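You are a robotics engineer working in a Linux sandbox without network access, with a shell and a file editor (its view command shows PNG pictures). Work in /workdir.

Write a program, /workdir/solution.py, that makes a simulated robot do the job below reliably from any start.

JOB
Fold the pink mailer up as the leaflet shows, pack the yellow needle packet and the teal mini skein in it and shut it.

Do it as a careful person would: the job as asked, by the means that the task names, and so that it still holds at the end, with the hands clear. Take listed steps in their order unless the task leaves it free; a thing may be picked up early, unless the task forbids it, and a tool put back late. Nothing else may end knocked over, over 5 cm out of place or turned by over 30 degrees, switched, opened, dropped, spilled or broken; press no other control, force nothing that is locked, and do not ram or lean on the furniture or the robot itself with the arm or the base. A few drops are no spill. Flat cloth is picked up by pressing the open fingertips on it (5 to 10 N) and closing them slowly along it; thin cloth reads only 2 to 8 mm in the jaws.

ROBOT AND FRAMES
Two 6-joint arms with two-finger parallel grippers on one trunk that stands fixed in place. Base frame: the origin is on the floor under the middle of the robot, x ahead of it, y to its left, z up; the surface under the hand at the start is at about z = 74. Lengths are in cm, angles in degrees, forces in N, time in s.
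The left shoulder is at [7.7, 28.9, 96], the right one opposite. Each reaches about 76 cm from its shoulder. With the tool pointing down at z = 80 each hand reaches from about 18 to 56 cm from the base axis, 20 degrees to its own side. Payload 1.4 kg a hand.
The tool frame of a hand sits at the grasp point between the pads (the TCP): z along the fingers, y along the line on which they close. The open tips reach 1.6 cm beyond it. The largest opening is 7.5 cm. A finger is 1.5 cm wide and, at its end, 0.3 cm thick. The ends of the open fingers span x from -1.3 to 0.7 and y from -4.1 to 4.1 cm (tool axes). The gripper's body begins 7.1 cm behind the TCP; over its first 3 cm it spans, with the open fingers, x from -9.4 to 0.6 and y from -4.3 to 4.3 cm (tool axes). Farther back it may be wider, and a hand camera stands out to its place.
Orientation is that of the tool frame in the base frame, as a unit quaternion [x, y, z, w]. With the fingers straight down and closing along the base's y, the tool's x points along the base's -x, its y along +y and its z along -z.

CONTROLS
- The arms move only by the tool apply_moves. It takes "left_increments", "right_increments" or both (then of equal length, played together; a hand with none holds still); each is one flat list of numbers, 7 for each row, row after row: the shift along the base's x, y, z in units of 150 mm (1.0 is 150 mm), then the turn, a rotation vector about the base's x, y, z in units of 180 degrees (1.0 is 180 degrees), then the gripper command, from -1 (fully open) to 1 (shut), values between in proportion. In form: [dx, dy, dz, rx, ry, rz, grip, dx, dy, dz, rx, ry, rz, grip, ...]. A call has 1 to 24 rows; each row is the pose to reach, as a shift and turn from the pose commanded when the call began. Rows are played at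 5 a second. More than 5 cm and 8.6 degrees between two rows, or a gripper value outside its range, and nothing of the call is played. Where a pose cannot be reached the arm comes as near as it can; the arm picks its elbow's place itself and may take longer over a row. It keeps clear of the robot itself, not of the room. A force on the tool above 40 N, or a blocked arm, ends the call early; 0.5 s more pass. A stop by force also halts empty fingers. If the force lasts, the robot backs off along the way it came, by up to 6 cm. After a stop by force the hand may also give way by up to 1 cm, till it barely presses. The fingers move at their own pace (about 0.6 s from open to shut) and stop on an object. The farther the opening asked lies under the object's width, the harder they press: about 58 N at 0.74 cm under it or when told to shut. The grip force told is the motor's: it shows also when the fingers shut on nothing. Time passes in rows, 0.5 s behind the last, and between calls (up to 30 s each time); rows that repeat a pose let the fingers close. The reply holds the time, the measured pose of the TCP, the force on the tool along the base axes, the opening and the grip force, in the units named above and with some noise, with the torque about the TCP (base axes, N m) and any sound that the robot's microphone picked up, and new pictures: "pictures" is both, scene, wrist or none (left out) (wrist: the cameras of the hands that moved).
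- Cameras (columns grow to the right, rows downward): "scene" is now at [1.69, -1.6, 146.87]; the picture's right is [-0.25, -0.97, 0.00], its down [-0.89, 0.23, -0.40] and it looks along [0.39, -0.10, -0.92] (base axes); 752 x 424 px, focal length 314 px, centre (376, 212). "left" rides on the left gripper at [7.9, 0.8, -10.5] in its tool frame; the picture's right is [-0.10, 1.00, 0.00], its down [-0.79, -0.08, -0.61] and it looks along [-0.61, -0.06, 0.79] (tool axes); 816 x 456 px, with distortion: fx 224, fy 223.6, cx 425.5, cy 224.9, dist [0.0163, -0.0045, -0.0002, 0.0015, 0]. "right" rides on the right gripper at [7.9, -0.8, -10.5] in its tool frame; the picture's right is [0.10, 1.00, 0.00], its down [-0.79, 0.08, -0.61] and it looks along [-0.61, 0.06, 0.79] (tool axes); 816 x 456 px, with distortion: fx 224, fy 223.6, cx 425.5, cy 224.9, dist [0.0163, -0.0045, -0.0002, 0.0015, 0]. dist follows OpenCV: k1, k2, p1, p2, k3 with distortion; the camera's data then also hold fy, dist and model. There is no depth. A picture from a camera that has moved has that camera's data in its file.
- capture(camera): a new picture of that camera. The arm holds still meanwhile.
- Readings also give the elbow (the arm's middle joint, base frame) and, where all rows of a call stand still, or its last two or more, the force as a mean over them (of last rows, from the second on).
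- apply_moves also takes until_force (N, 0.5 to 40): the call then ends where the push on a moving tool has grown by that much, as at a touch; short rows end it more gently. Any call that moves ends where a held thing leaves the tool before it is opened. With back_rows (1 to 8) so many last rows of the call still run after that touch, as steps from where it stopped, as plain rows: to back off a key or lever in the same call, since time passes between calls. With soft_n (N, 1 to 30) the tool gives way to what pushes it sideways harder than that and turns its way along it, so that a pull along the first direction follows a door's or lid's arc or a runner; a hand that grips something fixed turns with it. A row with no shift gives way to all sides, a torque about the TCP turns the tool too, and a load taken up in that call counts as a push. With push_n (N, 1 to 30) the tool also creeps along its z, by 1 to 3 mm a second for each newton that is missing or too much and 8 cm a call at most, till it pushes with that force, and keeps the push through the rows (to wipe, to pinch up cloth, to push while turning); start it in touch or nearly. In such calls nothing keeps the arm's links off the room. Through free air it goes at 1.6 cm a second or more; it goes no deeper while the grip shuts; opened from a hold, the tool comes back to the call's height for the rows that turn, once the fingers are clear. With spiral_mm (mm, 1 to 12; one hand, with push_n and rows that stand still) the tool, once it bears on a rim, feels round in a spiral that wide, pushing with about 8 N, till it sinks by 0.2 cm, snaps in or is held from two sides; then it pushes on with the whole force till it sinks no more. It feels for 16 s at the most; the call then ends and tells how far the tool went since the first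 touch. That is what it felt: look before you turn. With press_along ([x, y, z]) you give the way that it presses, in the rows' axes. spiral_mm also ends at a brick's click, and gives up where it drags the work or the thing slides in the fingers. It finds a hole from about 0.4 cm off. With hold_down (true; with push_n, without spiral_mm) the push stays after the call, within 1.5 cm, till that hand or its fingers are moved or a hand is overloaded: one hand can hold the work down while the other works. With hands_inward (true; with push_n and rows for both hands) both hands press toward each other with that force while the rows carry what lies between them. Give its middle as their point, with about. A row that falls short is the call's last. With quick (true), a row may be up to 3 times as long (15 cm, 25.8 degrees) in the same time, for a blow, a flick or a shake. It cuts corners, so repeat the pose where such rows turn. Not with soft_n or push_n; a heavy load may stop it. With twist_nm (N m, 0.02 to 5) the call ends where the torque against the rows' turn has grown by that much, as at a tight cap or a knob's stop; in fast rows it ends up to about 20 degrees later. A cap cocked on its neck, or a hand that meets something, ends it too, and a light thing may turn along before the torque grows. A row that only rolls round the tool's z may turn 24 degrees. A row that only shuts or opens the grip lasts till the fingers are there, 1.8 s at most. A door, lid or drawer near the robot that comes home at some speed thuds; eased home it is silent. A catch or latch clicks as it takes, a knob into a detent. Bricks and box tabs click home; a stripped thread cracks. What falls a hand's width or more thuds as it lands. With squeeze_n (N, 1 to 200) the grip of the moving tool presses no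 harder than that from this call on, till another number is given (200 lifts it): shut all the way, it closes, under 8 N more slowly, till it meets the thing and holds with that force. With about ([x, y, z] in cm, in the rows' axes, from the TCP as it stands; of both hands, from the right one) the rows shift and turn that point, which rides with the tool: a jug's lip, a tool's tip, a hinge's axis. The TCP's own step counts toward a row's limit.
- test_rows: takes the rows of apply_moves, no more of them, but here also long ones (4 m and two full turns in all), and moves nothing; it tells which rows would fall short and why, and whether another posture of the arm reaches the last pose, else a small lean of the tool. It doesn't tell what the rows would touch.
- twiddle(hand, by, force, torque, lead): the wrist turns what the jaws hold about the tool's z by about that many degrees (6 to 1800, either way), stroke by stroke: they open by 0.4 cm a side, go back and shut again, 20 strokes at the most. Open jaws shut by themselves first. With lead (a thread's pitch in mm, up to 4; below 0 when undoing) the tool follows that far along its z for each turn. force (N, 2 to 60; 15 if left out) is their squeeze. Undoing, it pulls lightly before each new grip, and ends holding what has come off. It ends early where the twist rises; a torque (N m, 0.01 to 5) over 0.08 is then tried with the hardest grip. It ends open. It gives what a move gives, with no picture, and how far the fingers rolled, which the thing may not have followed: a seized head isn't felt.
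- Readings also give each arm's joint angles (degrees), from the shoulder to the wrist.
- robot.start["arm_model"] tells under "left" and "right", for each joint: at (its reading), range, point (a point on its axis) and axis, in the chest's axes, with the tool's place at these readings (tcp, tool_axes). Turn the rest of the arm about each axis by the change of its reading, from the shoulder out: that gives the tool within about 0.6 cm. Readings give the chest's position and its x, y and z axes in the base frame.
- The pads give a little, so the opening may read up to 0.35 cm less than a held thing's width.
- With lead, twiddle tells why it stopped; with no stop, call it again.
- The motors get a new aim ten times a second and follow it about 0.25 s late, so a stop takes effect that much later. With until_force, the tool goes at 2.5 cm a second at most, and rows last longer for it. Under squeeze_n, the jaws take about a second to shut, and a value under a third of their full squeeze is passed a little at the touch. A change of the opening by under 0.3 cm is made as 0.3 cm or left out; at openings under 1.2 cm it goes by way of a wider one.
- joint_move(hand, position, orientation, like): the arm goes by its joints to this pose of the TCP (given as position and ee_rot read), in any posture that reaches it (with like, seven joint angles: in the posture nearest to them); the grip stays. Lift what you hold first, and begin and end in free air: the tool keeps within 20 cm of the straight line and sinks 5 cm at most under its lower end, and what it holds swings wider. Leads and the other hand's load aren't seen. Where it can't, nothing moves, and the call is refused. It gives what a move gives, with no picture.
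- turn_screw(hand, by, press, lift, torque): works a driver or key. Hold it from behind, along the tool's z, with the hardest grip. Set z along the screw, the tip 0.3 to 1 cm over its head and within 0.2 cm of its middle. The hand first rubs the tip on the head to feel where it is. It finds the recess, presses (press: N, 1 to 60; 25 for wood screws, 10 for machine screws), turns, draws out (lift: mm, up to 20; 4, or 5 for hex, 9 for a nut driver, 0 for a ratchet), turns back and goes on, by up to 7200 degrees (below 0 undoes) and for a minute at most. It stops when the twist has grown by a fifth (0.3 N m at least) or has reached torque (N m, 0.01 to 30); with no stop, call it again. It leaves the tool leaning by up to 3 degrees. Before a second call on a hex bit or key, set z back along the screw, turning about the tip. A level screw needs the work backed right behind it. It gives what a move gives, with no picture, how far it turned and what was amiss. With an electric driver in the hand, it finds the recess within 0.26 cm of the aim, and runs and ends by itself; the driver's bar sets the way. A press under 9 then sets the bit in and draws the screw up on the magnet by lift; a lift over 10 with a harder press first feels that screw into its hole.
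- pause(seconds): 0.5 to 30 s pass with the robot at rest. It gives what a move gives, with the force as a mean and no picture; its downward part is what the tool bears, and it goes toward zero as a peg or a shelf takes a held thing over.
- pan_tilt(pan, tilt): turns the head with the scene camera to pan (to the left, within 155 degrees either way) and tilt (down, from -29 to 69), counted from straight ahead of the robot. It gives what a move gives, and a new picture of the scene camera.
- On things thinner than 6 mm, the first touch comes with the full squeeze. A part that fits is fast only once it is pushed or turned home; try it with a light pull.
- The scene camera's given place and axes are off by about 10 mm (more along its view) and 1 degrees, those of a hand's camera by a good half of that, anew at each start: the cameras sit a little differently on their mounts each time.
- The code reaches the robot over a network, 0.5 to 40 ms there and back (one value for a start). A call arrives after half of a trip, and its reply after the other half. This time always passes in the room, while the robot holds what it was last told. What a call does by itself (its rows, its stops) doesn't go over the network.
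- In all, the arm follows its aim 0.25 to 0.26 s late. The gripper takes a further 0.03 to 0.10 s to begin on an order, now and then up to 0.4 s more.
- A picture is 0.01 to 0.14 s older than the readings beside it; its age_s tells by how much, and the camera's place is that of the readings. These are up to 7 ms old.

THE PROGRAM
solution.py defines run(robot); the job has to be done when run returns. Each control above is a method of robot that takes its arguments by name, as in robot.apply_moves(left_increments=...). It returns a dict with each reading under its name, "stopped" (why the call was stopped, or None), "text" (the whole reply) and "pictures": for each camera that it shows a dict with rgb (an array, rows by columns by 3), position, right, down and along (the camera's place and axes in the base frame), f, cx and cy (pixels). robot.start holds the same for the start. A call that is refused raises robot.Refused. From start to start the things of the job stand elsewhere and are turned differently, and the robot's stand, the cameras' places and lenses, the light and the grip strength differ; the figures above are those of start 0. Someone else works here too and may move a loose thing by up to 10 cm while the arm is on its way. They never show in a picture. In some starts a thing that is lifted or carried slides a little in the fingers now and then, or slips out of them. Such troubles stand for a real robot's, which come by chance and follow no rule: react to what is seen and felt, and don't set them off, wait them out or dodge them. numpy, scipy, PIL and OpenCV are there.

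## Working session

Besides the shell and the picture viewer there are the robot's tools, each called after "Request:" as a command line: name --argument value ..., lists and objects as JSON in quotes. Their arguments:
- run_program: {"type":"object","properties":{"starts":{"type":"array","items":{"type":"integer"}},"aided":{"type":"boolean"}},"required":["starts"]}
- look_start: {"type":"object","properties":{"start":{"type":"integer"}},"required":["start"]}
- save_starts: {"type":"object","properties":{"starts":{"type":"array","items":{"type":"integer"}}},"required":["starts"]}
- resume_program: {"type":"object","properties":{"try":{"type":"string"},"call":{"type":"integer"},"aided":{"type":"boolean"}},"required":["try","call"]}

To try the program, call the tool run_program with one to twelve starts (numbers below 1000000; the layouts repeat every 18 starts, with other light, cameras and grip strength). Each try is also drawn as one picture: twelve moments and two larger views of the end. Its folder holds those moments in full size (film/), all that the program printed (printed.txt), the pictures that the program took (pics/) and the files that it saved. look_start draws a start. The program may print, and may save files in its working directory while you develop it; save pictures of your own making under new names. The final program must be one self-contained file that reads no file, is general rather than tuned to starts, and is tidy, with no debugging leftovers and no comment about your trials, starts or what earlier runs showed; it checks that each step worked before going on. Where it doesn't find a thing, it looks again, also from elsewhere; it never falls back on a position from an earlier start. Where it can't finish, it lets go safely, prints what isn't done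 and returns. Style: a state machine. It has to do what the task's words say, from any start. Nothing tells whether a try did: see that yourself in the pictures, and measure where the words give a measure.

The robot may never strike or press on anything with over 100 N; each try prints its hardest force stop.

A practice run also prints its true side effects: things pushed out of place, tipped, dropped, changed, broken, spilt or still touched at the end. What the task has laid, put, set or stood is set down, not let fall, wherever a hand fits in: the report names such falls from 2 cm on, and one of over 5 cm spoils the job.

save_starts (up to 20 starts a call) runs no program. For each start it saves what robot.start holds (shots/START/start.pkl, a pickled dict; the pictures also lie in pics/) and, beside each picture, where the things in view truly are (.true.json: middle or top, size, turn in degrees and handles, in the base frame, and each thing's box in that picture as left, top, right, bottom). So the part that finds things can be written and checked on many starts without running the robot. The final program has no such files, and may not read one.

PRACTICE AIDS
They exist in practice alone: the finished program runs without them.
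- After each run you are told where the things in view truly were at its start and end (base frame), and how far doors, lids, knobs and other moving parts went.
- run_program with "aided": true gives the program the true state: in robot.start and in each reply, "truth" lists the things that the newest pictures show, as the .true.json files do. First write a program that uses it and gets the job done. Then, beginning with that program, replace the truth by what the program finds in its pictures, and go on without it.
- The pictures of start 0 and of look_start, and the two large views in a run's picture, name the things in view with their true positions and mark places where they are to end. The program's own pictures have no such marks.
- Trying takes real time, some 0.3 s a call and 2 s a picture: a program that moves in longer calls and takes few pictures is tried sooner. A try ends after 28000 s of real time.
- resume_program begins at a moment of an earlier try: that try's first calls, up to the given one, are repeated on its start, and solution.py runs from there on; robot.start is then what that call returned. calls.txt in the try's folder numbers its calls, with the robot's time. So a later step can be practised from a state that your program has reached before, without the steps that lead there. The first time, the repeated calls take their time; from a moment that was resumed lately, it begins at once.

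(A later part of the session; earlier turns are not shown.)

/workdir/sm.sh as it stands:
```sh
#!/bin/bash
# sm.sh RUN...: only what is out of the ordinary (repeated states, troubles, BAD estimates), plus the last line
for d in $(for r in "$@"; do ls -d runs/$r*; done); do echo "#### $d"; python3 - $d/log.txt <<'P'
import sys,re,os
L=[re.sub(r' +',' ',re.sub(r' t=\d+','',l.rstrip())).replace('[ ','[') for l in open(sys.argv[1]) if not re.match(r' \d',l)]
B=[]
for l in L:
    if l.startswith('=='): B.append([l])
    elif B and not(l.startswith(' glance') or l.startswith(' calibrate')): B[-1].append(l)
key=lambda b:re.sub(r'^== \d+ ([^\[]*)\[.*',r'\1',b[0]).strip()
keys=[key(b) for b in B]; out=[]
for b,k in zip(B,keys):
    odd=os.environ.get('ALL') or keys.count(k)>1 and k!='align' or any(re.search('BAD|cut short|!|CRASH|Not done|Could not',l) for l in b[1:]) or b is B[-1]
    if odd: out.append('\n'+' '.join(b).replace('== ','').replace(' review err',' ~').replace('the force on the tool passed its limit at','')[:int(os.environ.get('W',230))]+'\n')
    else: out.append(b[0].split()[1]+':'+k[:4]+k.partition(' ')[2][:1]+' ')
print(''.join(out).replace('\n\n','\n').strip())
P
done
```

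Request:
run_program --starts '[43,44,45,46,47,48]' --aided true

```text
start 43: the program ran to its end; ended at 1025 s after 520 calls; force stops 0; side effects: none; picture: runs/094_start43/film.png
truly, at the start (base frame, cm): pink mailer middle [40.5, -11.2, 74.1], turned -17.0 degrees; yellow needle packet middle [40.0, -31.7, 74.8], turned 141.0 degrees; pink mailer inside top [40.6, -10.8, 74.3], turned -17.0 degrees; teal mini skein middle [43.9, 28.1, 75.7], turned 6.0 degrees; pink mailer left lid wing middle [35.5, 9.1, 74.1], turned to 0.0 degrees (shut 90.0, open 0.0); pink mailer left back ear middle [31.9, 0.7, 74.1], turned to 0.0 degrees (shut 90.0, open 0.0); pink mailer left inner wall middle [21.9, -5.7, 74.1], turned to 0.0 degrees (shut 90.0, open 0.0); pink mailer left wall top middle [25.1, -6.6, 74.1], turned to 0.0 degrees (shut 90.0, open 0.0); pink mailer left outer wall middle [28.5, -7.6, 74.1], turned to -0.0 degrees (shut 90.0, open 0.0); pink mailer lid middle [45.6, 6.0, 74.1], turned to -0.0 degrees (shut 90.0, open 0.0); pink mailer back wall middle [43.1, -2.5, 74.1], turned to -0.0 degrees (shut 90.0, open 0.0); pink mailer tuck flap middle [48.0, 14.2, 74.1], turned to -0.0 degrees (shut 90.0, open 0.0); pink mailer left front ear middle [26.8, -16.4, 74.1], turned to -0.0 degrees (shut 90.0, open 0.0); pink mailer right lid wing middle [55.7, 3.1, 74.1], turned to 0.0 degrees (shut 90.0, open 0.0); pink mailer front wall middle [37.9, -19.8, 74.1], turned to 0.0 degrees (shut 90.0, open 0.0); pink mailer right back ear middle [54.1, -6.0, 74.1], turned to 0.0 degrees (shut 90.0, open 0.0)
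truly, at the end (base frame, cm): pink mailer left wall top middle [35.9, 9.6, 80.5], turned to 90.4 degrees (shut 90.0, open 0.0); pink mailer right wall top middle [36.1, -8.4, 80.5], turned to 88.3 degrees (shut 90.0, open 0.0); pink mailer left outer wall middle [35.9, 10.0, 77.3], turned to 89.6 degrees (shut 90.0, open 0.0); pink mailer right outer wall middle [36.1, -8.7, 77.3], turned to 89.6 degrees (shut 90.0, open 0.0); pink mailer left lid wing middle [35.9, 8.7, 77.9], turned to 92.5 degrees (shut 90.0, open 0.0); pink mailer left inner wall middle [35.9, 9.3, 77.3], turned to 89.0 degrees (shut 90.0, open 0.0); pink mailer right inner wall middle [36.1, -8.0, 77.4], turned to 91.0 degrees (shut 90.0, open 0.0); pink mailer right lid wing middle [36.1, -7.4, 77.9], turned to 94.1 degrees (shut 90.0, open 0.0); pink mailer lid middle [36.0, 0.6, 80.2], turned to 91.1 degrees (shut 90.0, open 0.0); pink mailer front wall middle [30.0, 0.6, 77.3], turned to 89.2 degrees (shut 90.0, open 0.0); pink mailer tuck flap middle [30.3, 0.6, 77.2], turned to 88.5 degrees (shut 90.0, open 0.0); pink mailer back wall middle [41.8, 0.7, 77.3], turned to 91.2 degrees (shut 90.0, open 0.0)
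truly, parts that move: pink mailer left lid wing turns from 90 (shut) to 0 (open) degrees: 0 at the start, 0 to 161.4 on the way, 92.5 at the end; pink mailer left back ear turns from 90 (shut) to 0 (open) degrees: 0 at the start, -1.2 to 141 on the way, 89.5 at the end; pink mailer left inner wall turns from 90 (shut) to 0 (open) degrees: 0 at the start, -0.1 to 108.6 on the way, 89 at the end; pink mailer left wall top turns from 90 (shut) to 0 (open) degrees: 0 at the start, -1 to 98.4 on the way, 90.4 at the end; pink mailer left outer wall turns from 90 (shut) to 0 (open) degrees: -0 at the start, -0.2 to 90.4 on the way, 89.6 at the end; pink mailer lid turns from 90 (shut) to 0 (open) degrees: -0 at the start, -26.5 to 91.1 on the way, 91.1 at the end; pink mailer back wall turns from 90 (shut) to 0 (open) degrees: -0 at the start, -0.1 to 142.1 on the way, 91.2 at the end; pink mailer tuck flap turns from 90 (shut) to 0 (open) degrees: -0 at the start, -2.6 to 131.3 on the way, 88.5 at the end
Done: the mailer is folded, packed and shut.

start 44: the program ran to its end; ended at 1015 s after 511 calls; force stops 0; side effects: none; picture: runs/094_start44/film.png
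truly, at the start (base frame, cm): pink mailer middle [37.1, -2.2, 74.1], turned -121.0 degrees; yellow needle packet middle [47.2, -37.4, 74.8], turned 99.0 degrees; pink mailer inside top [37.4, -2.5, 74.3], turned -121.0 degrees; teal mini skein middle [35.7, 25.6, 75.7], turned -24.0 degrees; pink mailer left front ear middle [35.5, 12.3, 74.1], turned to -0.0 degrees (shut 90.0, open 0.0); pink mailer front wall middle [29.3, 2.4, 74.1], turned to 0.0 degrees (shut 90.0, open 0.0); pink mailer left outer wall middle [43.6, 8.4, 74.1], turned to -0.0 degrees (shut 90.0, open 0.0); pink mailer left wall top middle [45.4, 11.4, 74.1], turned to 0.0 degrees (shut 90.0, open 0.0); pink mailer left inner wall middle [47.1, 14.3, 74.1], turned to 0.0 degrees (shut 90.0, open 0.0); pink mailer left back ear middle [50.7, 3.0, 74.1], turned to 0.0 degrees (shut 90.0, open 0.0); pink mailer right front ear middle [23.4, -7.5, 74.1], turned to -0.0 degrees (shut 90.0, open 0.0); pink mailer back wall middle [44.8, -7.0, 74.1], turned to -0.0 degrees (shut 90.0, open 0.0); pink mailer right outer wall middle [30.6, -12.9, 74.1], turned to -0.0 degrees (shut 90.0, open 0.0); pink mailer right wall top middle [28.7, -15.9, 74.1], turned to 0.0 degrees (shut 90.0, open 0.0); pink mailer right back ear middle [38.6, -16.8, 74.1], turned to 0.0 degrees (shut 90.0, open 0.0); pink mailer left lid wing middle [57.9, -2.6, 74.1], turned to 0.0 degrees (shut 90.0, open 0.0)
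truly, at the end (base frame, cm): pink mailer middle [40.0, 2.2, 74.1], turned -86.0 degrees; yellow needle packet middle [40.3, -1.1, 75.1], turned -175.0 degrees; pink mailer inside top [40.4, 2.2, 74.3], turned -86.0 degrees; teal mini skein middle [40.0, 5.5, 76.0], turned 7.0 degrees; pink mailer right lid wing middle [40.2, -5.8, 81.8], turned to 94.6 degrees (shut 90.0, open 0.0); pink mailer left lid wing middle [39.1, 10.2, 81.8], turned to 93.1 degrees (shut 90.0, open 0.0); pink mailer right wall top middle [40.6, -6.8, 80.5], turned to 89.0 degrees (shut 90.0, open 0.0); pink mailer left wall top middle [39.3, 11.2, 80.5], turned to 90.4 degrees (shut 90.0, open 0.0); pink mailer left outer wall middle [39.3, 11.5, 77.3], turned to 89.6 degrees (shut 90.0, open 0.0); pink mailer right outer wall middle [40.6, -7.1, 77.3], turned to 89.6 degrees (shut 90.0, open 0.0); pink mailer right inner wall middle [40.6, -6.4, 77.4], turned to 90.3 degrees (shut 90.0, open 0.0); pink mailer left inner wall middle [39.4, 10.8, 77.3], turned to 89.0 degrees (shut 90.0, open 0.0); pink mailer tuck flap middle [33.6, 1.7, 86.2], turned to 49.8 degrees (shut 90.0, open 0.0); pink mailer lid middle [41.0, 2.3, 83.7], turned to 54.5 degrees (shut 90.0, open 0.0); pink mailer front wall middle [34.1, 1.8, 77.3], turned to 90.9 degrees (shut 90.0, open 0.0); pink mailer back wall middle [45.8, 2.6, 77.3], turned to 91.2 degrees (shut 90.0, open 0.0)
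truly, parts that move: pink mailer left front ear turns from 90 (shut) to 0 (open) degrees: -0 at the start, -14.6 to 143.5 on the way, 89.5 at the end; pink mailer front wall turns from 90 (shut) to 0 (open) degrees: 0 at the start, 0 to 141.9 on the way, 90.9 at the end; pink mailer left outer wall turns from 90 (shut) to 0 (open) degrees: -0 at the start, -0.2 to 90 on the way, 89.6 at the end; pink mailer left wall top turns from 90 (shut) to 0 (open) degrees: 0 at the start, -1.3 to 98.2 on the way, 90.4 at the end; pink mailer left inner wall turns from 90 (shut) to 0 (open) degrees: 0 at the start, -0.1 to 108.3 on the way, 89 at the end; pink mailer left back ear turns from 90 (shut) to 0 (open) degrees: 0 at the start, -1.1 to 138.2 on the way, 89.5 at the end; pink mailer right front ear turns from 90 (shut) to 0 (open) degrees: -0 at the start, -14.6 to 143.6 on the way, 89.5 at the end; pink mailer back wall turns from 90 (shut) to 0 (open) degrees: -0 at the start, -0.1 to 141.5 on the way, 91.2 at the end
shut was cut short: the lid does not go down
Gave up at the step shut - not done: shutting the lid

start 45: the program ran to its end; ended at 945 s after 463 calls; force stops 0; side effects: none; picture: runs/094_start45/film.png
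truly, at the start (base frame, cm): pink mailer middle [40.9, 14.4, 74.1], turned -106.0 degrees; yellow needle packet middle [25.2, -20.4, 74.8], turned -150.0 degrees; pink mailer inside top [41.3, 14.3, 74.3], turned -106.0 degrees; teal mini skein middle [53.7, 39.8, 75.7], turned -22.0 degrees; pink mailer right front ear middle [29.1, 5.8, 74.1], turned to -0.0 degrees (shut 90.0, open 0.0); pink mailer right inner wall middle [35.4, -4.2, 74.1], turned to 0.0 degrees (shut 90.0, open 0.0); pink mailer right wall top middle [36.4, -0.9, 74.1], turned to 0.0 degrees (shut 90.0, open 0.0); pink mailer right outer wall middle [37.4, 2.4, 74.1], turned to -0.0 degrees (shut 90.0, open 0.0); pink mailer front wall middle [32.2, 17.0, 74.1], turned to 0.0 degrees (shut 90.0, open 0.0); pink mailer right back ear middle [46.2, 0.8, 74.1], turned to 0.0 degrees (shut 90.0, open 0.0); pink mailer back wall middle [49.6, 11.9, 74.1], turned to -0.0 degrees (shut 90.0, open 0.0); pink mailer right lid wing middle [55.2, -0.8, 74.1], turned to 0.0 degrees (shut 90.0, open 0.0); pink mailer left front ear middle [35.6, 28.1, 74.1], turned to -0.0 degrees (shut 90.0, open 0.0); pink mailer left outer wall middle [44.4, 26.4, 74.1], turned to -0.0 degrees (shut 90.0, open 0.0); pink mailer lid middle [58.1, 9.4, 74.1], turned to -0.0 degrees (shut 90.0, open 0.0); pink mailer left inner wall middle [46.4, 33.0, 74.1], turned to 0.0 degrees (shut 90.0, open 0.0)
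truly, at the end (base frame, cm): pink mailer right wall top middle [34.9, -9.6, 80.4], turned to 90.5 degrees (shut 90.0, open 0.0); pink mailer left wall top middle [35.8, 8.4, 80.5], turned to 90.1 degrees (shut 90.0, open 0.0); pink mailer right outer wall middle [34.9, -9.9, 77.3], turned to 89.6 degrees (shut 90.0, open 0.0); pink mailer right inner wall middle [34.9, -9.2, 77.3], turned to 88.8 degrees (shut 90.0, open 0.0); pink mailer right lid wing middle [35.0, -8.6, 77.9], turned to 95.0 degrees (shut 90.0, open 0.0); pink mailer left outer wall middle [35.8, 8.8, 77.3], turned to 89.6 degrees (shut 90.0, open 0.0); pink mailer left inner wall middle [35.7, 8.1, 77.4], turned to 89.3 degrees (shut 90.0, open 0.0); pink mailer left lid wing middle [35.8, 7.5, 77.9], turned to 93.9 degrees (shut 90.0, open 0.0); pink mailer lid middle [35.4, -0.6, 80.2], turned to 91.5 degrees (shut 90.0, open 0.0); pink mailer front wall middle [29.4, -0.3, 77.3], turned to 89.4 degrees (shut 90.0, open 0.0); pink mailer tuck flap middle [29.7, -0.3, 77.2], turned to 88.1 degrees (shut 90.0, open 0.0); pink mailer back wall middle [41.2, -0.8, 77.3], turned to 90.8 degrees (shut 90.0, open 0.0)
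truly, parts that move: pink mailer right front ear turns from 90 (shut) to 0 (open) degrees: -0 at the start, -12.9 to 141.9 on the way, 89.5 at the end; pink mailer right inner wall turns from 90 (shut) to 0 (open) degrees: 0 at the start, 0 to 111.8 on the way, 88.8 at the end; pink mailer right wall top turns from 90 (shut) to 0 (open) degrees: 0 at the start, -0.8 to 91.7 on the way, 90.5 at the end; pink mailer right outer wall turns from 90 (shut) to 0 (open) degrees: -0 at the start, -0.2 to 90.4 on the way, 89.6 at the end; pink mailer front wall turns from 90 (shut) to 0 (open) degrees: 0 at the start, 0 to 141.1 on the way, 89.4 at the end; pink mailer right back ear turns from 90 (shut) to 0 (open) degrees: 0 at the start, -11.8 to 140.1 on the way, 89.5 at the end; pink mailer back wall turns from 90 (shut) to 0 (open) degrees: -0 at the start, -0.1 to 141.8 on the way, 90.8 at the end; pink mailer right lid wing turns from 90 (shut) to 0 (open) degrees: 0 at the start, 0 to 158.8 on the way, 95 at the end
Done: the mailer is folded, packed and shut.

start 46: the program ran to its end; ended at 1034 s after 508 calls; force stops 0; side effects: none; picture: runs/094_start46/film.png
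truly, at the start (base frame, cm): pink mailer middle [44.5, 8.6, 74.1], turned -55.0 degrees; yellow needle packet middle [67.4, -16.7, 74.8], turned 169.0 degrees; pink mailer inside top [44.9, 8.8, 74.3], turned -55.0 degrees; teal mini skein middle [62.2, 34.1, 75.7], turned -27.0 degrees; pink mailer left inner wall middle [33.3, 24.4, 74.1], turned to 0.0 degrees (shut 90.0, open 0.0); pink mailer left wall top middle [35.3, 21.6, 74.1], turned to 0.0 degrees (shut 90.0, open 0.0); pink mailer left outer wall middle [37.3, 18.8, 74.1], turned to -0.0 degrees (shut 90.0, open 0.0); pink mailer left front ear middle [30.5, 12.9, 74.1], turned to -0.0 degrees (shut 90.0, open 0.0); pink mailer left back ear middle [45.0, 23.2, 74.1], turned to 0.0 degrees (shut 90.0, open 0.0); pink mailer front wall middle [37.2, 3.4, 74.1], turned to 0.0 degrees (shut 90.0, open 0.0); pink mailer left lid wing middle [53.1, 27.6, 74.1], turned to 0.0 degrees (shut 90.0, open 0.0); pink mailer back wall middle [51.9, 13.9, 74.1], turned to -0.0 degrees (shut 90.0, open 0.0); pink mailer lid middle [59.1, 19.0, 74.1], turned to -0.0 degrees (shut 90.0, open 0.0); pink mailer right front ear middle [44.0, -6.0, 74.1], turned to -0.0 degrees (shut 90.0, open 0.0); pink mailer right outer wall middle [51.8, -1.6, 74.1], turned to -0.0 degrees (shut 90.0, open 0.0); pink mailer right back ear middle [58.5, 4.3, 74.1], turned to 0.0 degrees (shut 90.0, open 0.0)
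truly, at the end (base frame, cm): pink mailer middle [37.5, -0.6, 74.1], turned -90.0 degrees; yellow needle packet middle [36.8, -4.0, 75.1], turned -179.0 degrees; teal mini skein middle [37.6, 2.8, 76.0], turned -1.0 degrees; pink mailer right lid wing middle [37.1, -8.6, 81.8], turned to 94.6 degrees (shut 90.0, open 0.0); pink mailer right wall top middle [37.4, -9.6, 80.5], turned to 89.5 degrees (shut 90.0, open 0.0); pink mailer left lid wing middle [37.1, 7.5, 81.8], turned to 92.9 degrees (shut 90.0, open 0.0); pink mailer left wall top middle [37.5, 8.4, 80.4], turned to 91.5 degrees (shut 90.0, open 0.0); pink mailer right outer wall middle [37.4, -10.0, 77.3], turned to 89.6 degrees (shut 90.0, open 0.0); pink mailer left outer wall middle [37.5, 8.8, 77.3], turned to 89.6 degrees (shut 90.0, open 0.0); pink mailer right inner wall middle [37.4, -9.2, 77.4], turned to 89.8 degrees (shut 90.0, open 0.0); pink mailer tuck flap middle [31.3, -0.6, 85.7], turned to 60.9 degrees (shut 90.0, open 0.0); pink mailer lid middle [38.5, -0.6, 83.7], turned to 54.3 degrees (shut 90.0, open 0.0); pink mailer front wall middle [31.6, -0.6, 77.3], turned to 90.9 degrees (shut 90.0, open 0.0); pink mailer back wall middle [43.3, -0.6, 77.3], turned to 91.2 degrees (shut 90.0, open 0.0)
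truly, parts that move: pink mailer left inner wall turns from 90 (shut) to 0 (open) degrees: 0 at the start, 0 to 107.9 on the way, 87.8 at the end; pink mailer left wall top turns from 90 (shut) to 0 (open) degrees: 0 at the start, -1.2 to 98.2 on the way, 91.5 at the end; pink mailer left outer wall turns from 90 (shut) to 0 (open) degrees: -0 at the start, -0.2 to 90.3 on the way, 89.6 at the end; pink mailer left front ear turns from 90 (shut) to 0 (open) degrees: -0 at the start, -9.2 to 143 on the way, 89.5 at the end; pink mailer left back ear turns from 90 (shut) to 0 (open) degrees: 0 at the start, -1.1 to 137.9 on the way, 89.5 at the end; pink mailer front wall turns from 90 (shut) to 0 (open) degrees: 0 at the start, 0 to 139.3 on the way, 90.9 at the end; pink mailer left lid wing turns from 90 (shut) to 0 (open) degrees: 0 at the start, 0 to 161.7 on the way, 92.9 at the end; pink mailer back wall turns from 90 (shut) to 0 (open) degrees: -0 at the start, -0.1 to 141 on the way, 91.2 at the end
Gave up at the step shut - not done: shutting the lid

start 47: the program ran to its end; ended at 980 s after 491 calls; force stops 0; side effects: none; picture: runs/094_start47/film.png
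truly, at the start (base frame, cm): pink mailer middle [45.9, 5.2, 74.1], turned -154.0 degrees; yellow needle packet middle [40.9, -27.5, 74.8], turned -150.0 degrees; pink mailer inside top [46.1, 4.8, 74.3], turned -154.0 degrees; teal mini skein middle [41.2, 26.1, 75.7], turned -36.0 degrees; pink mailer right back ear middle [39.3, -7.9, 74.1], turned to 0.0 degrees (shut 90.0, open 0.0); pink mailer right inner wall middle [28.4, -3.2, 74.1], turned to 0.0 degrees (shut 90.0, open 0.0); pink mailer right wall top middle [31.5, -1.7, 74.1], turned to 0.0 degrees (shut 90.0, open 0.0); pink mailer right outer wall middle [34.6, -0.2, 74.1], turned to -0.0 degrees (shut 90.0, open 0.0); pink mailer right lid wing middle [44.2, -15.6, 74.1], turned to 0.0 degrees (shut 90.0, open 0.0); pink mailer right front ear middle [31.6, 8.2, 74.1], turned to -0.0 degrees (shut 90.0, open 0.0); pink mailer back wall middle [49.8, -3.0, 74.1], turned to -0.0 degrees (shut 90.0, open 0.0); pink mailer lid middle [53.6, -11.0, 74.1], turned to -0.0 degrees (shut 90.0, open 0.0); pink mailer tuck flap middle [57.3, -18.7, 74.1], turned to -0.0 degrees (shut 90.0, open 0.0); pink mailer front wall middle [42.0, 13.3, 74.1], turned to 0.0 degrees (shut 90.0, open 0.0); pink mailer left lid wing middle [63.2, -6.5, 74.1], turned to 0.0 degrees (shut 90.0, open 0.0); pink mailer left back ear middle [60.2, 2.2, 74.1], turned to 0.0 degrees (shut 90.0, open 0.0)
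truly, at the end (base frame, cm): pink mailer right wall top middle [35.8, -9.0, 80.5], turned to 89.8 degrees (shut 90.0, open 0.0); pink mailer left wall top middle [36.0, 9.1, 80.5], turned to 90.2 degrees (shut 90.0, open 0.0); pink mailer right outer wall middle [35.8, -9.3, 77.3], turned to 89.6 degrees (shut 90.0, open 0.0); pink mailer left outer wall middle [36.0, 9.4, 77.3], turned to 89.6 degrees (shut 90.0, open 0.0); pink mailer right inner wall middle [35.8, -8.6, 77.4], turned to 89.5 degrees (shut 90.0, open 0.0); pink mailer right lid wing middle [35.9, -7.9, 77.9], turned to 95.0 degrees (shut 90.0, open 0.0); pink mailer left inner wall middle [36.0, 8.7, 77.3], turned to 89.1 degrees (shut 90.0, open 0.0); pink mailer left lid wing middle [36.1, 8.1, 77.9], turned to 94.1 degrees (shut 90.0, open 0.0); pink mailer lid middle [36.0, 0.0, 80.2], turned to 91.4 degrees (shut 90.0, open 0.0); pink mailer front wall middle [30.0, 0.1, 77.3], turned to 89.3 degrees (shut 90.0, open 0.0); pink mailer tuck flap middle [30.3, 0.1, 77.2], turned to 88.2 degrees (shut 90.0, open 0.0); pink mailer back wall middle [41.8, 0.0, 77.3], turned to 90.9 degrees (shut 90.0, open 0.0)
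truly, parts that move: pink mailer right back ear turns from 90 (shut) to 0 (open) degrees: 0 at the start, -10.4 to 138 on the way, 89.5 at the end; pink mailer right inner wall turns from 90 (shut) to 0 (open) degrees: 0 at the start, 0 to 112.3 on the way, 89.5 at the end; pink mailer right wall top turns from 90 (shut) to 0 (open) degrees: 0 at the start, -1.2 to 91.4 on the way, 89.8 at the end; pink mailer right outer wall turns from 90 (shut) to 0 (open) degrees: -0 at the start, -0.2 to 90.9 on the way, 89.6 at the end; pink mailer right lid wing turns from 90 (shut) to 0 (open) degrees: 0 at the start, 0 to 159 on the way, 95 at the end; pink mailer right front ear turns from 90 (shut) to 0 (open) degrees: -0 at the start, -7.5 to 141.6 on the way, 89.5 at the end; pink mailer back wall turns from 90 (shut) to 0 (open) degrees: -0 at the start, -0.1 to 141.7 on the way, 90.9 at the end; pink mailer lid turns from 90 (shut) to 0 (open) degrees: -0 at the start, -25.5 to 91.4 on the way, 91.4 at the end
Done: the mailer is folded, packed and shut.

start 48: the program ran to its end; ended at 970 s after 482 calls; force stops 0; side effects: none; picture: runs/094_start48/film.png
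truly, at the start (base frame, cm): pink mailer middle [43.4, 0.4, 74.1], turned -160.0 degrees; yellow needle packet middle [46.4, -37.1, 74.8], turned 10.0 degrees; pink mailer inside top [43.6, 0.1, 74.3], turned -160.0 degrees; teal mini skein middle [50.6, 23.7, 75.7], turned 23.0 degrees; pink mailer right lid wing middle [39.7, -20.1, 74.1], turned to 0.0 degrees (shut 90.0, open 0.0)
truly, at the end (base frame, cm): pink mailer right wall top middle [36.2, -8.0, 80.5], turned to 89.0 degrees (shut 90.0, open 0.0); pink mailer left wall top middle [35.9, 10.0, 80.4], turned to 90.8 degrees (shut 90.0, open 0.0); pink mailer right outer wall middle [36.2, -8.4, 77.3], turned to 89.6 degrees (shut 90.0, open 0.0); pink mailer left outer wall middle [35.9, 10.3, 77.3], turned to 89.6 degrees (shut 90.0, open 0.0); pink mailer right inner wall middle [36.2, -7.7, 77.4], turned to 90.3 degrees (shut 90.0, open 0.0); pink mailer left inner wall middle [35.9, 9.6, 77.3], turned to 88.5 degrees (shut 90.0, open 0.0); pink mailer right lid wing middle [36.2, -7.0, 77.9], turned to 94.5 degrees (shut 90.0, open 0.0); pink mailer left lid wing middle [36.0, 9.0, 77.9], turned to 93.7 degrees (shut 90.0, open 0.0); pink mailer lid middle [36.1, 1.0, 80.2], turned to 91.1 degrees (shut 90.0, open 0.0); pink mailer front wall middle [30.1, 0.9, 77.3], turned to 89.2 degrees (shut 90.0, open 0.0); pink mailer tuck flap middle [30.4, 0.9, 77.2], turned to 88.5 degrees (shut 90.0, open 0.0); pink mailer back wall middle [41.9, 1.1, 77.3], turned to 91.2 degrees (shut 90.0, open 0.0)
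truly, parts that move: pink mailer right lid wing turns from 90 (shut) to 0 (open) degrees: 0 at the start, 0 to 158.1 on the way, 94.5 at the end; pink mailer tuck flap turns from 90 (shut) to 0 (open) degrees: -0 at the start, -3.8 to 131.6 on the way, 88.5 at the end; pink mailer right back ear turns from 90 (shut) to 0 (open) degrees: 0 at the start, -10.5 to 139.5 on the way, 89.5 at the end; pink mailer front wall turns from 90 (shut) to 0 (open) degrees: 0 at the start, 0 to 141.8 on the way, 89.2 at the end; pink mailer lid turns from 90 (shut) to 0 (open) degrees: -0 at the start, -26.5 to 91.1 on the way, 91.1 at the end; pink mailer right front ear turns from 90 (shut) to 0 (open) degrees: -0 at the start, -14.5 to 142.4 on the way, 89.5 at the end; pink mailer right inner wall turns from 90 (shut) to 0 (open) degrees: 0 at the start, 0 to 113.3 on the way, 90.3 at the end; pink mailer left front ear turns from 90 (shut) to 0 (open) degrees: -0 at the start, -14.5 to 143.2 on the way, 89.5 at the end
Done: the mailer is folded, packed and shut.
```

```bash
cd /workdir && ./sm.sh 094 && ls && wc -l job.py lib1.py lib2.py lib3.py dev3.py
```

```text
#### runs/094_start43
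0:expl 5:cali 49:parks 65:parkp 81:alig 94:alig 107:alig 120:lift 150:set_ 167:rais 201:foldr 226:foldl 250:squa 262:liftr 279:rollr 321:liftl 337:rolll 375:bend 399:bendr 
421 bend_wing left [36.3 0.5 -91. ] front=90 back=89 lid=-12 flap=63 RW=94  ~[0.2 -0.4 -0.6] RW=98/94
444 bend_wing left [35.8 0.7 -87. ] front=90 back=91 flap=62 RW=94 LW=28  ~[0.2 -0.4 0.1] RW=97/94
467:packs 486:packp 505:shut 
end 520 [36. 0.6 -89. ] base=0 front=89 back=91 lid=91 flap=88 RFE=90 RBE=90 RO=90 RT=88 RI=91 RW=94 LFE=90 LBE=90 LO=90 LT=90 LI=89 LW=92 cpu=22
#### runs/094_start44
0:expl 5:cali 49:parks 65:parkp 81:alig 94:alig 107:lift 137:set_ 154:rais 189:foldr 214:foldl 238:squa 250:liftr 269:rollr 305:liftl 322:rolll 359:bend 383:bendr 405:bendl 428:packs 447:packp 
466 shut [37. 1.3 -90. ] front=90 back=89 lid=-2 flap=60 RW=95 LW=93  BAD glance err[-1.2 -0.9 1.7] shut was cut short: the lid does not go down  ~[0.2 -0.8 0. ] skein[2. -2.2 1. ] packet[2.6 -1.6 1. ]
483 shut [35.5 2.3 -86. ] front=90 back=90 lid=25 flap=49 RW=95 LW=93  ~[0.1 -0.8 0.3] skein[-0.6 -2.6 0. ]
497 shut [38.1 2.5 -86. ] front=91 back=91 lid=54 flap=50 RW=95 LW=93  ~[0.1 -0.8 0.7] RW=97/95 skein[-2.3 -2.3 -1. ] Gave up at the step shut - not done: shutting the lid
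end 511 [40. 2.2 -86. ] base=0 front=91 back=91 lid=54 flap=50 RFE=90 RBE=90 RO=90 RT=89 RI=90 RW=95 LFE=90 LBE=90 LO=90 LT=90 LI=89 LW=93 cpu=23
#### runs/094_start45
0:expl 5:cali 49:parkp 65:alig 78:alig 91:lift 121:set_ 138:rais 173:foldr 199:foldl 224:squa 236:liftr 253:rollr 287:liftl 304:rolll 341:bend 
365 bend_wing right [36.4 -0.3 -90. ] front=90 back=91 lid=-8 flap=63 RW=16  BAD ~[-0.1 0.6 0.7] RW=101/95
387 bend_wing left [36.3 -0.4 -91. ] front=90 back=89 lid=-11 flap=63 RW=95  BAD glance err[-0.1 0.5 0.9] RW=100/95  BAD glance err[-0.1 0.6 1. ] RW=100/95  ~[-0.1 0.5 0.2] RW=100/95
410:packs 429:packp 448:shut 
end 463 [35.3 -0.6 -93. ] base=0 front=89 back=91 lid=92 flap=88 RFE=90 RBE=90 RO=90 RT=90 RI=89 RW=95 LFE=90 LBE=90 LO=90 LT=90 LI=89 LW=94 cpu=20
#### runs/094_start46
0:expl 5:cali 49:parks 65:parkp 81:alig 94:alig 107:lift 136:set_ 153:rais 186:foldr 211:foldl 236:squa 248:liftr 265:rollr 302:liftl 318:rolll 358:bend 382:bendr 404:bendl 427:packs 446:packp 
465 shut [37.2 0. -89. ] front=90 back=89 lid=-2 flap=60 RW=95 LW=93  ~[-0.2 -0. 0.6] lid=57/54 packet[2.1 0.1 1. ]
480 shut [36.2 0. -91. ] front=91 back=91 lid=54 flap=67 RW=95 LW=93  ~[-0.3 -0.1 0.6] lid=57/54
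494 shut [36.8 -0.4 -90. ] front=91 back=91 lid=54 flap=61 RW=95 LW=93  ~[-0.3 -0.1 -0. ] RW=98/95 LW=95/93 Gave up at the step shut - not done: shutting the lid
end 508 [37.5 -0.6 -90. ] base=0 front=91 back=91 lid=54 flap=61 RFE=90 RBE=90 RO=90 RT=90 RI=90 RW=95 LFE=90 LBE=90 LO=90 LT=92 LI=88 LW=93 cpu=23
#### runs/094_start47
0:expl 5:cali 49:parks 65:parkp 81:alig 94:alig 107:lift 138:set_ 155:rais 190:foldr 216:foldl 241:squa 253:liftr 269:rollr 306:liftl 322:rolll 367:bend 391:bendr 413:bendl 435:packs 454:packp 473:shut 
end 491 [35.9 0. -91. ] base=0 front=89 back=91 lid=91 flap=88 RFE=90 RBE=90 RO=90 RT=90 RI=90 RW=95 LFE=90 LBE=90 LO=90 LT=90 LI=89 LW=94 cpu=20
#### runs/094_start48
0:expl 5:cali 49:parks 65:alig 78:alig 91:alig 104:lift 134:set_ 151:rais 187:foldr 213:foldl 237:squa 249:liftr 267:rollr 304:liftl 321:rolll 360:bend 384:bendr 406:bendl 428:packs 447:packp 466:shut 
end 482 [36. 1. -89.] base=0 front=89 back=91 lid=91 flap=88 RFE=90 RBE=90 RO=90 RT=89 RI=90 RW=94 LFE=90 LBE=90 LO=90 LT=91 LI=88 LW=94 cpu=21
V.pkl
__pycache__
c.sh
cap.py
crop.py
d.sh
dev.py
dev2.py
dev3.py
dry.py
dry2.py
exp
film.pkl
fit1.pkl
geo.py
hand.py
job.py
lg.sh
lib1.py
lib2.py
lib3.py
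mk.py
mont.py
old
opt.py
pics
pin.py
pp.py
pr.sh
runs
shots
show.py
sm.sh
solution.py
start0
t1.py
t2.py
t3.py
t4.py
t5.py
t6.py
t7.py
t8.py
t9.py
t_item.py
tab.py
top.py
v
x.sh
  814 job.py
  198 lib1.py
  445 lib2.py
  206 lib3.py
   90 dev3.py
 1753 total
```

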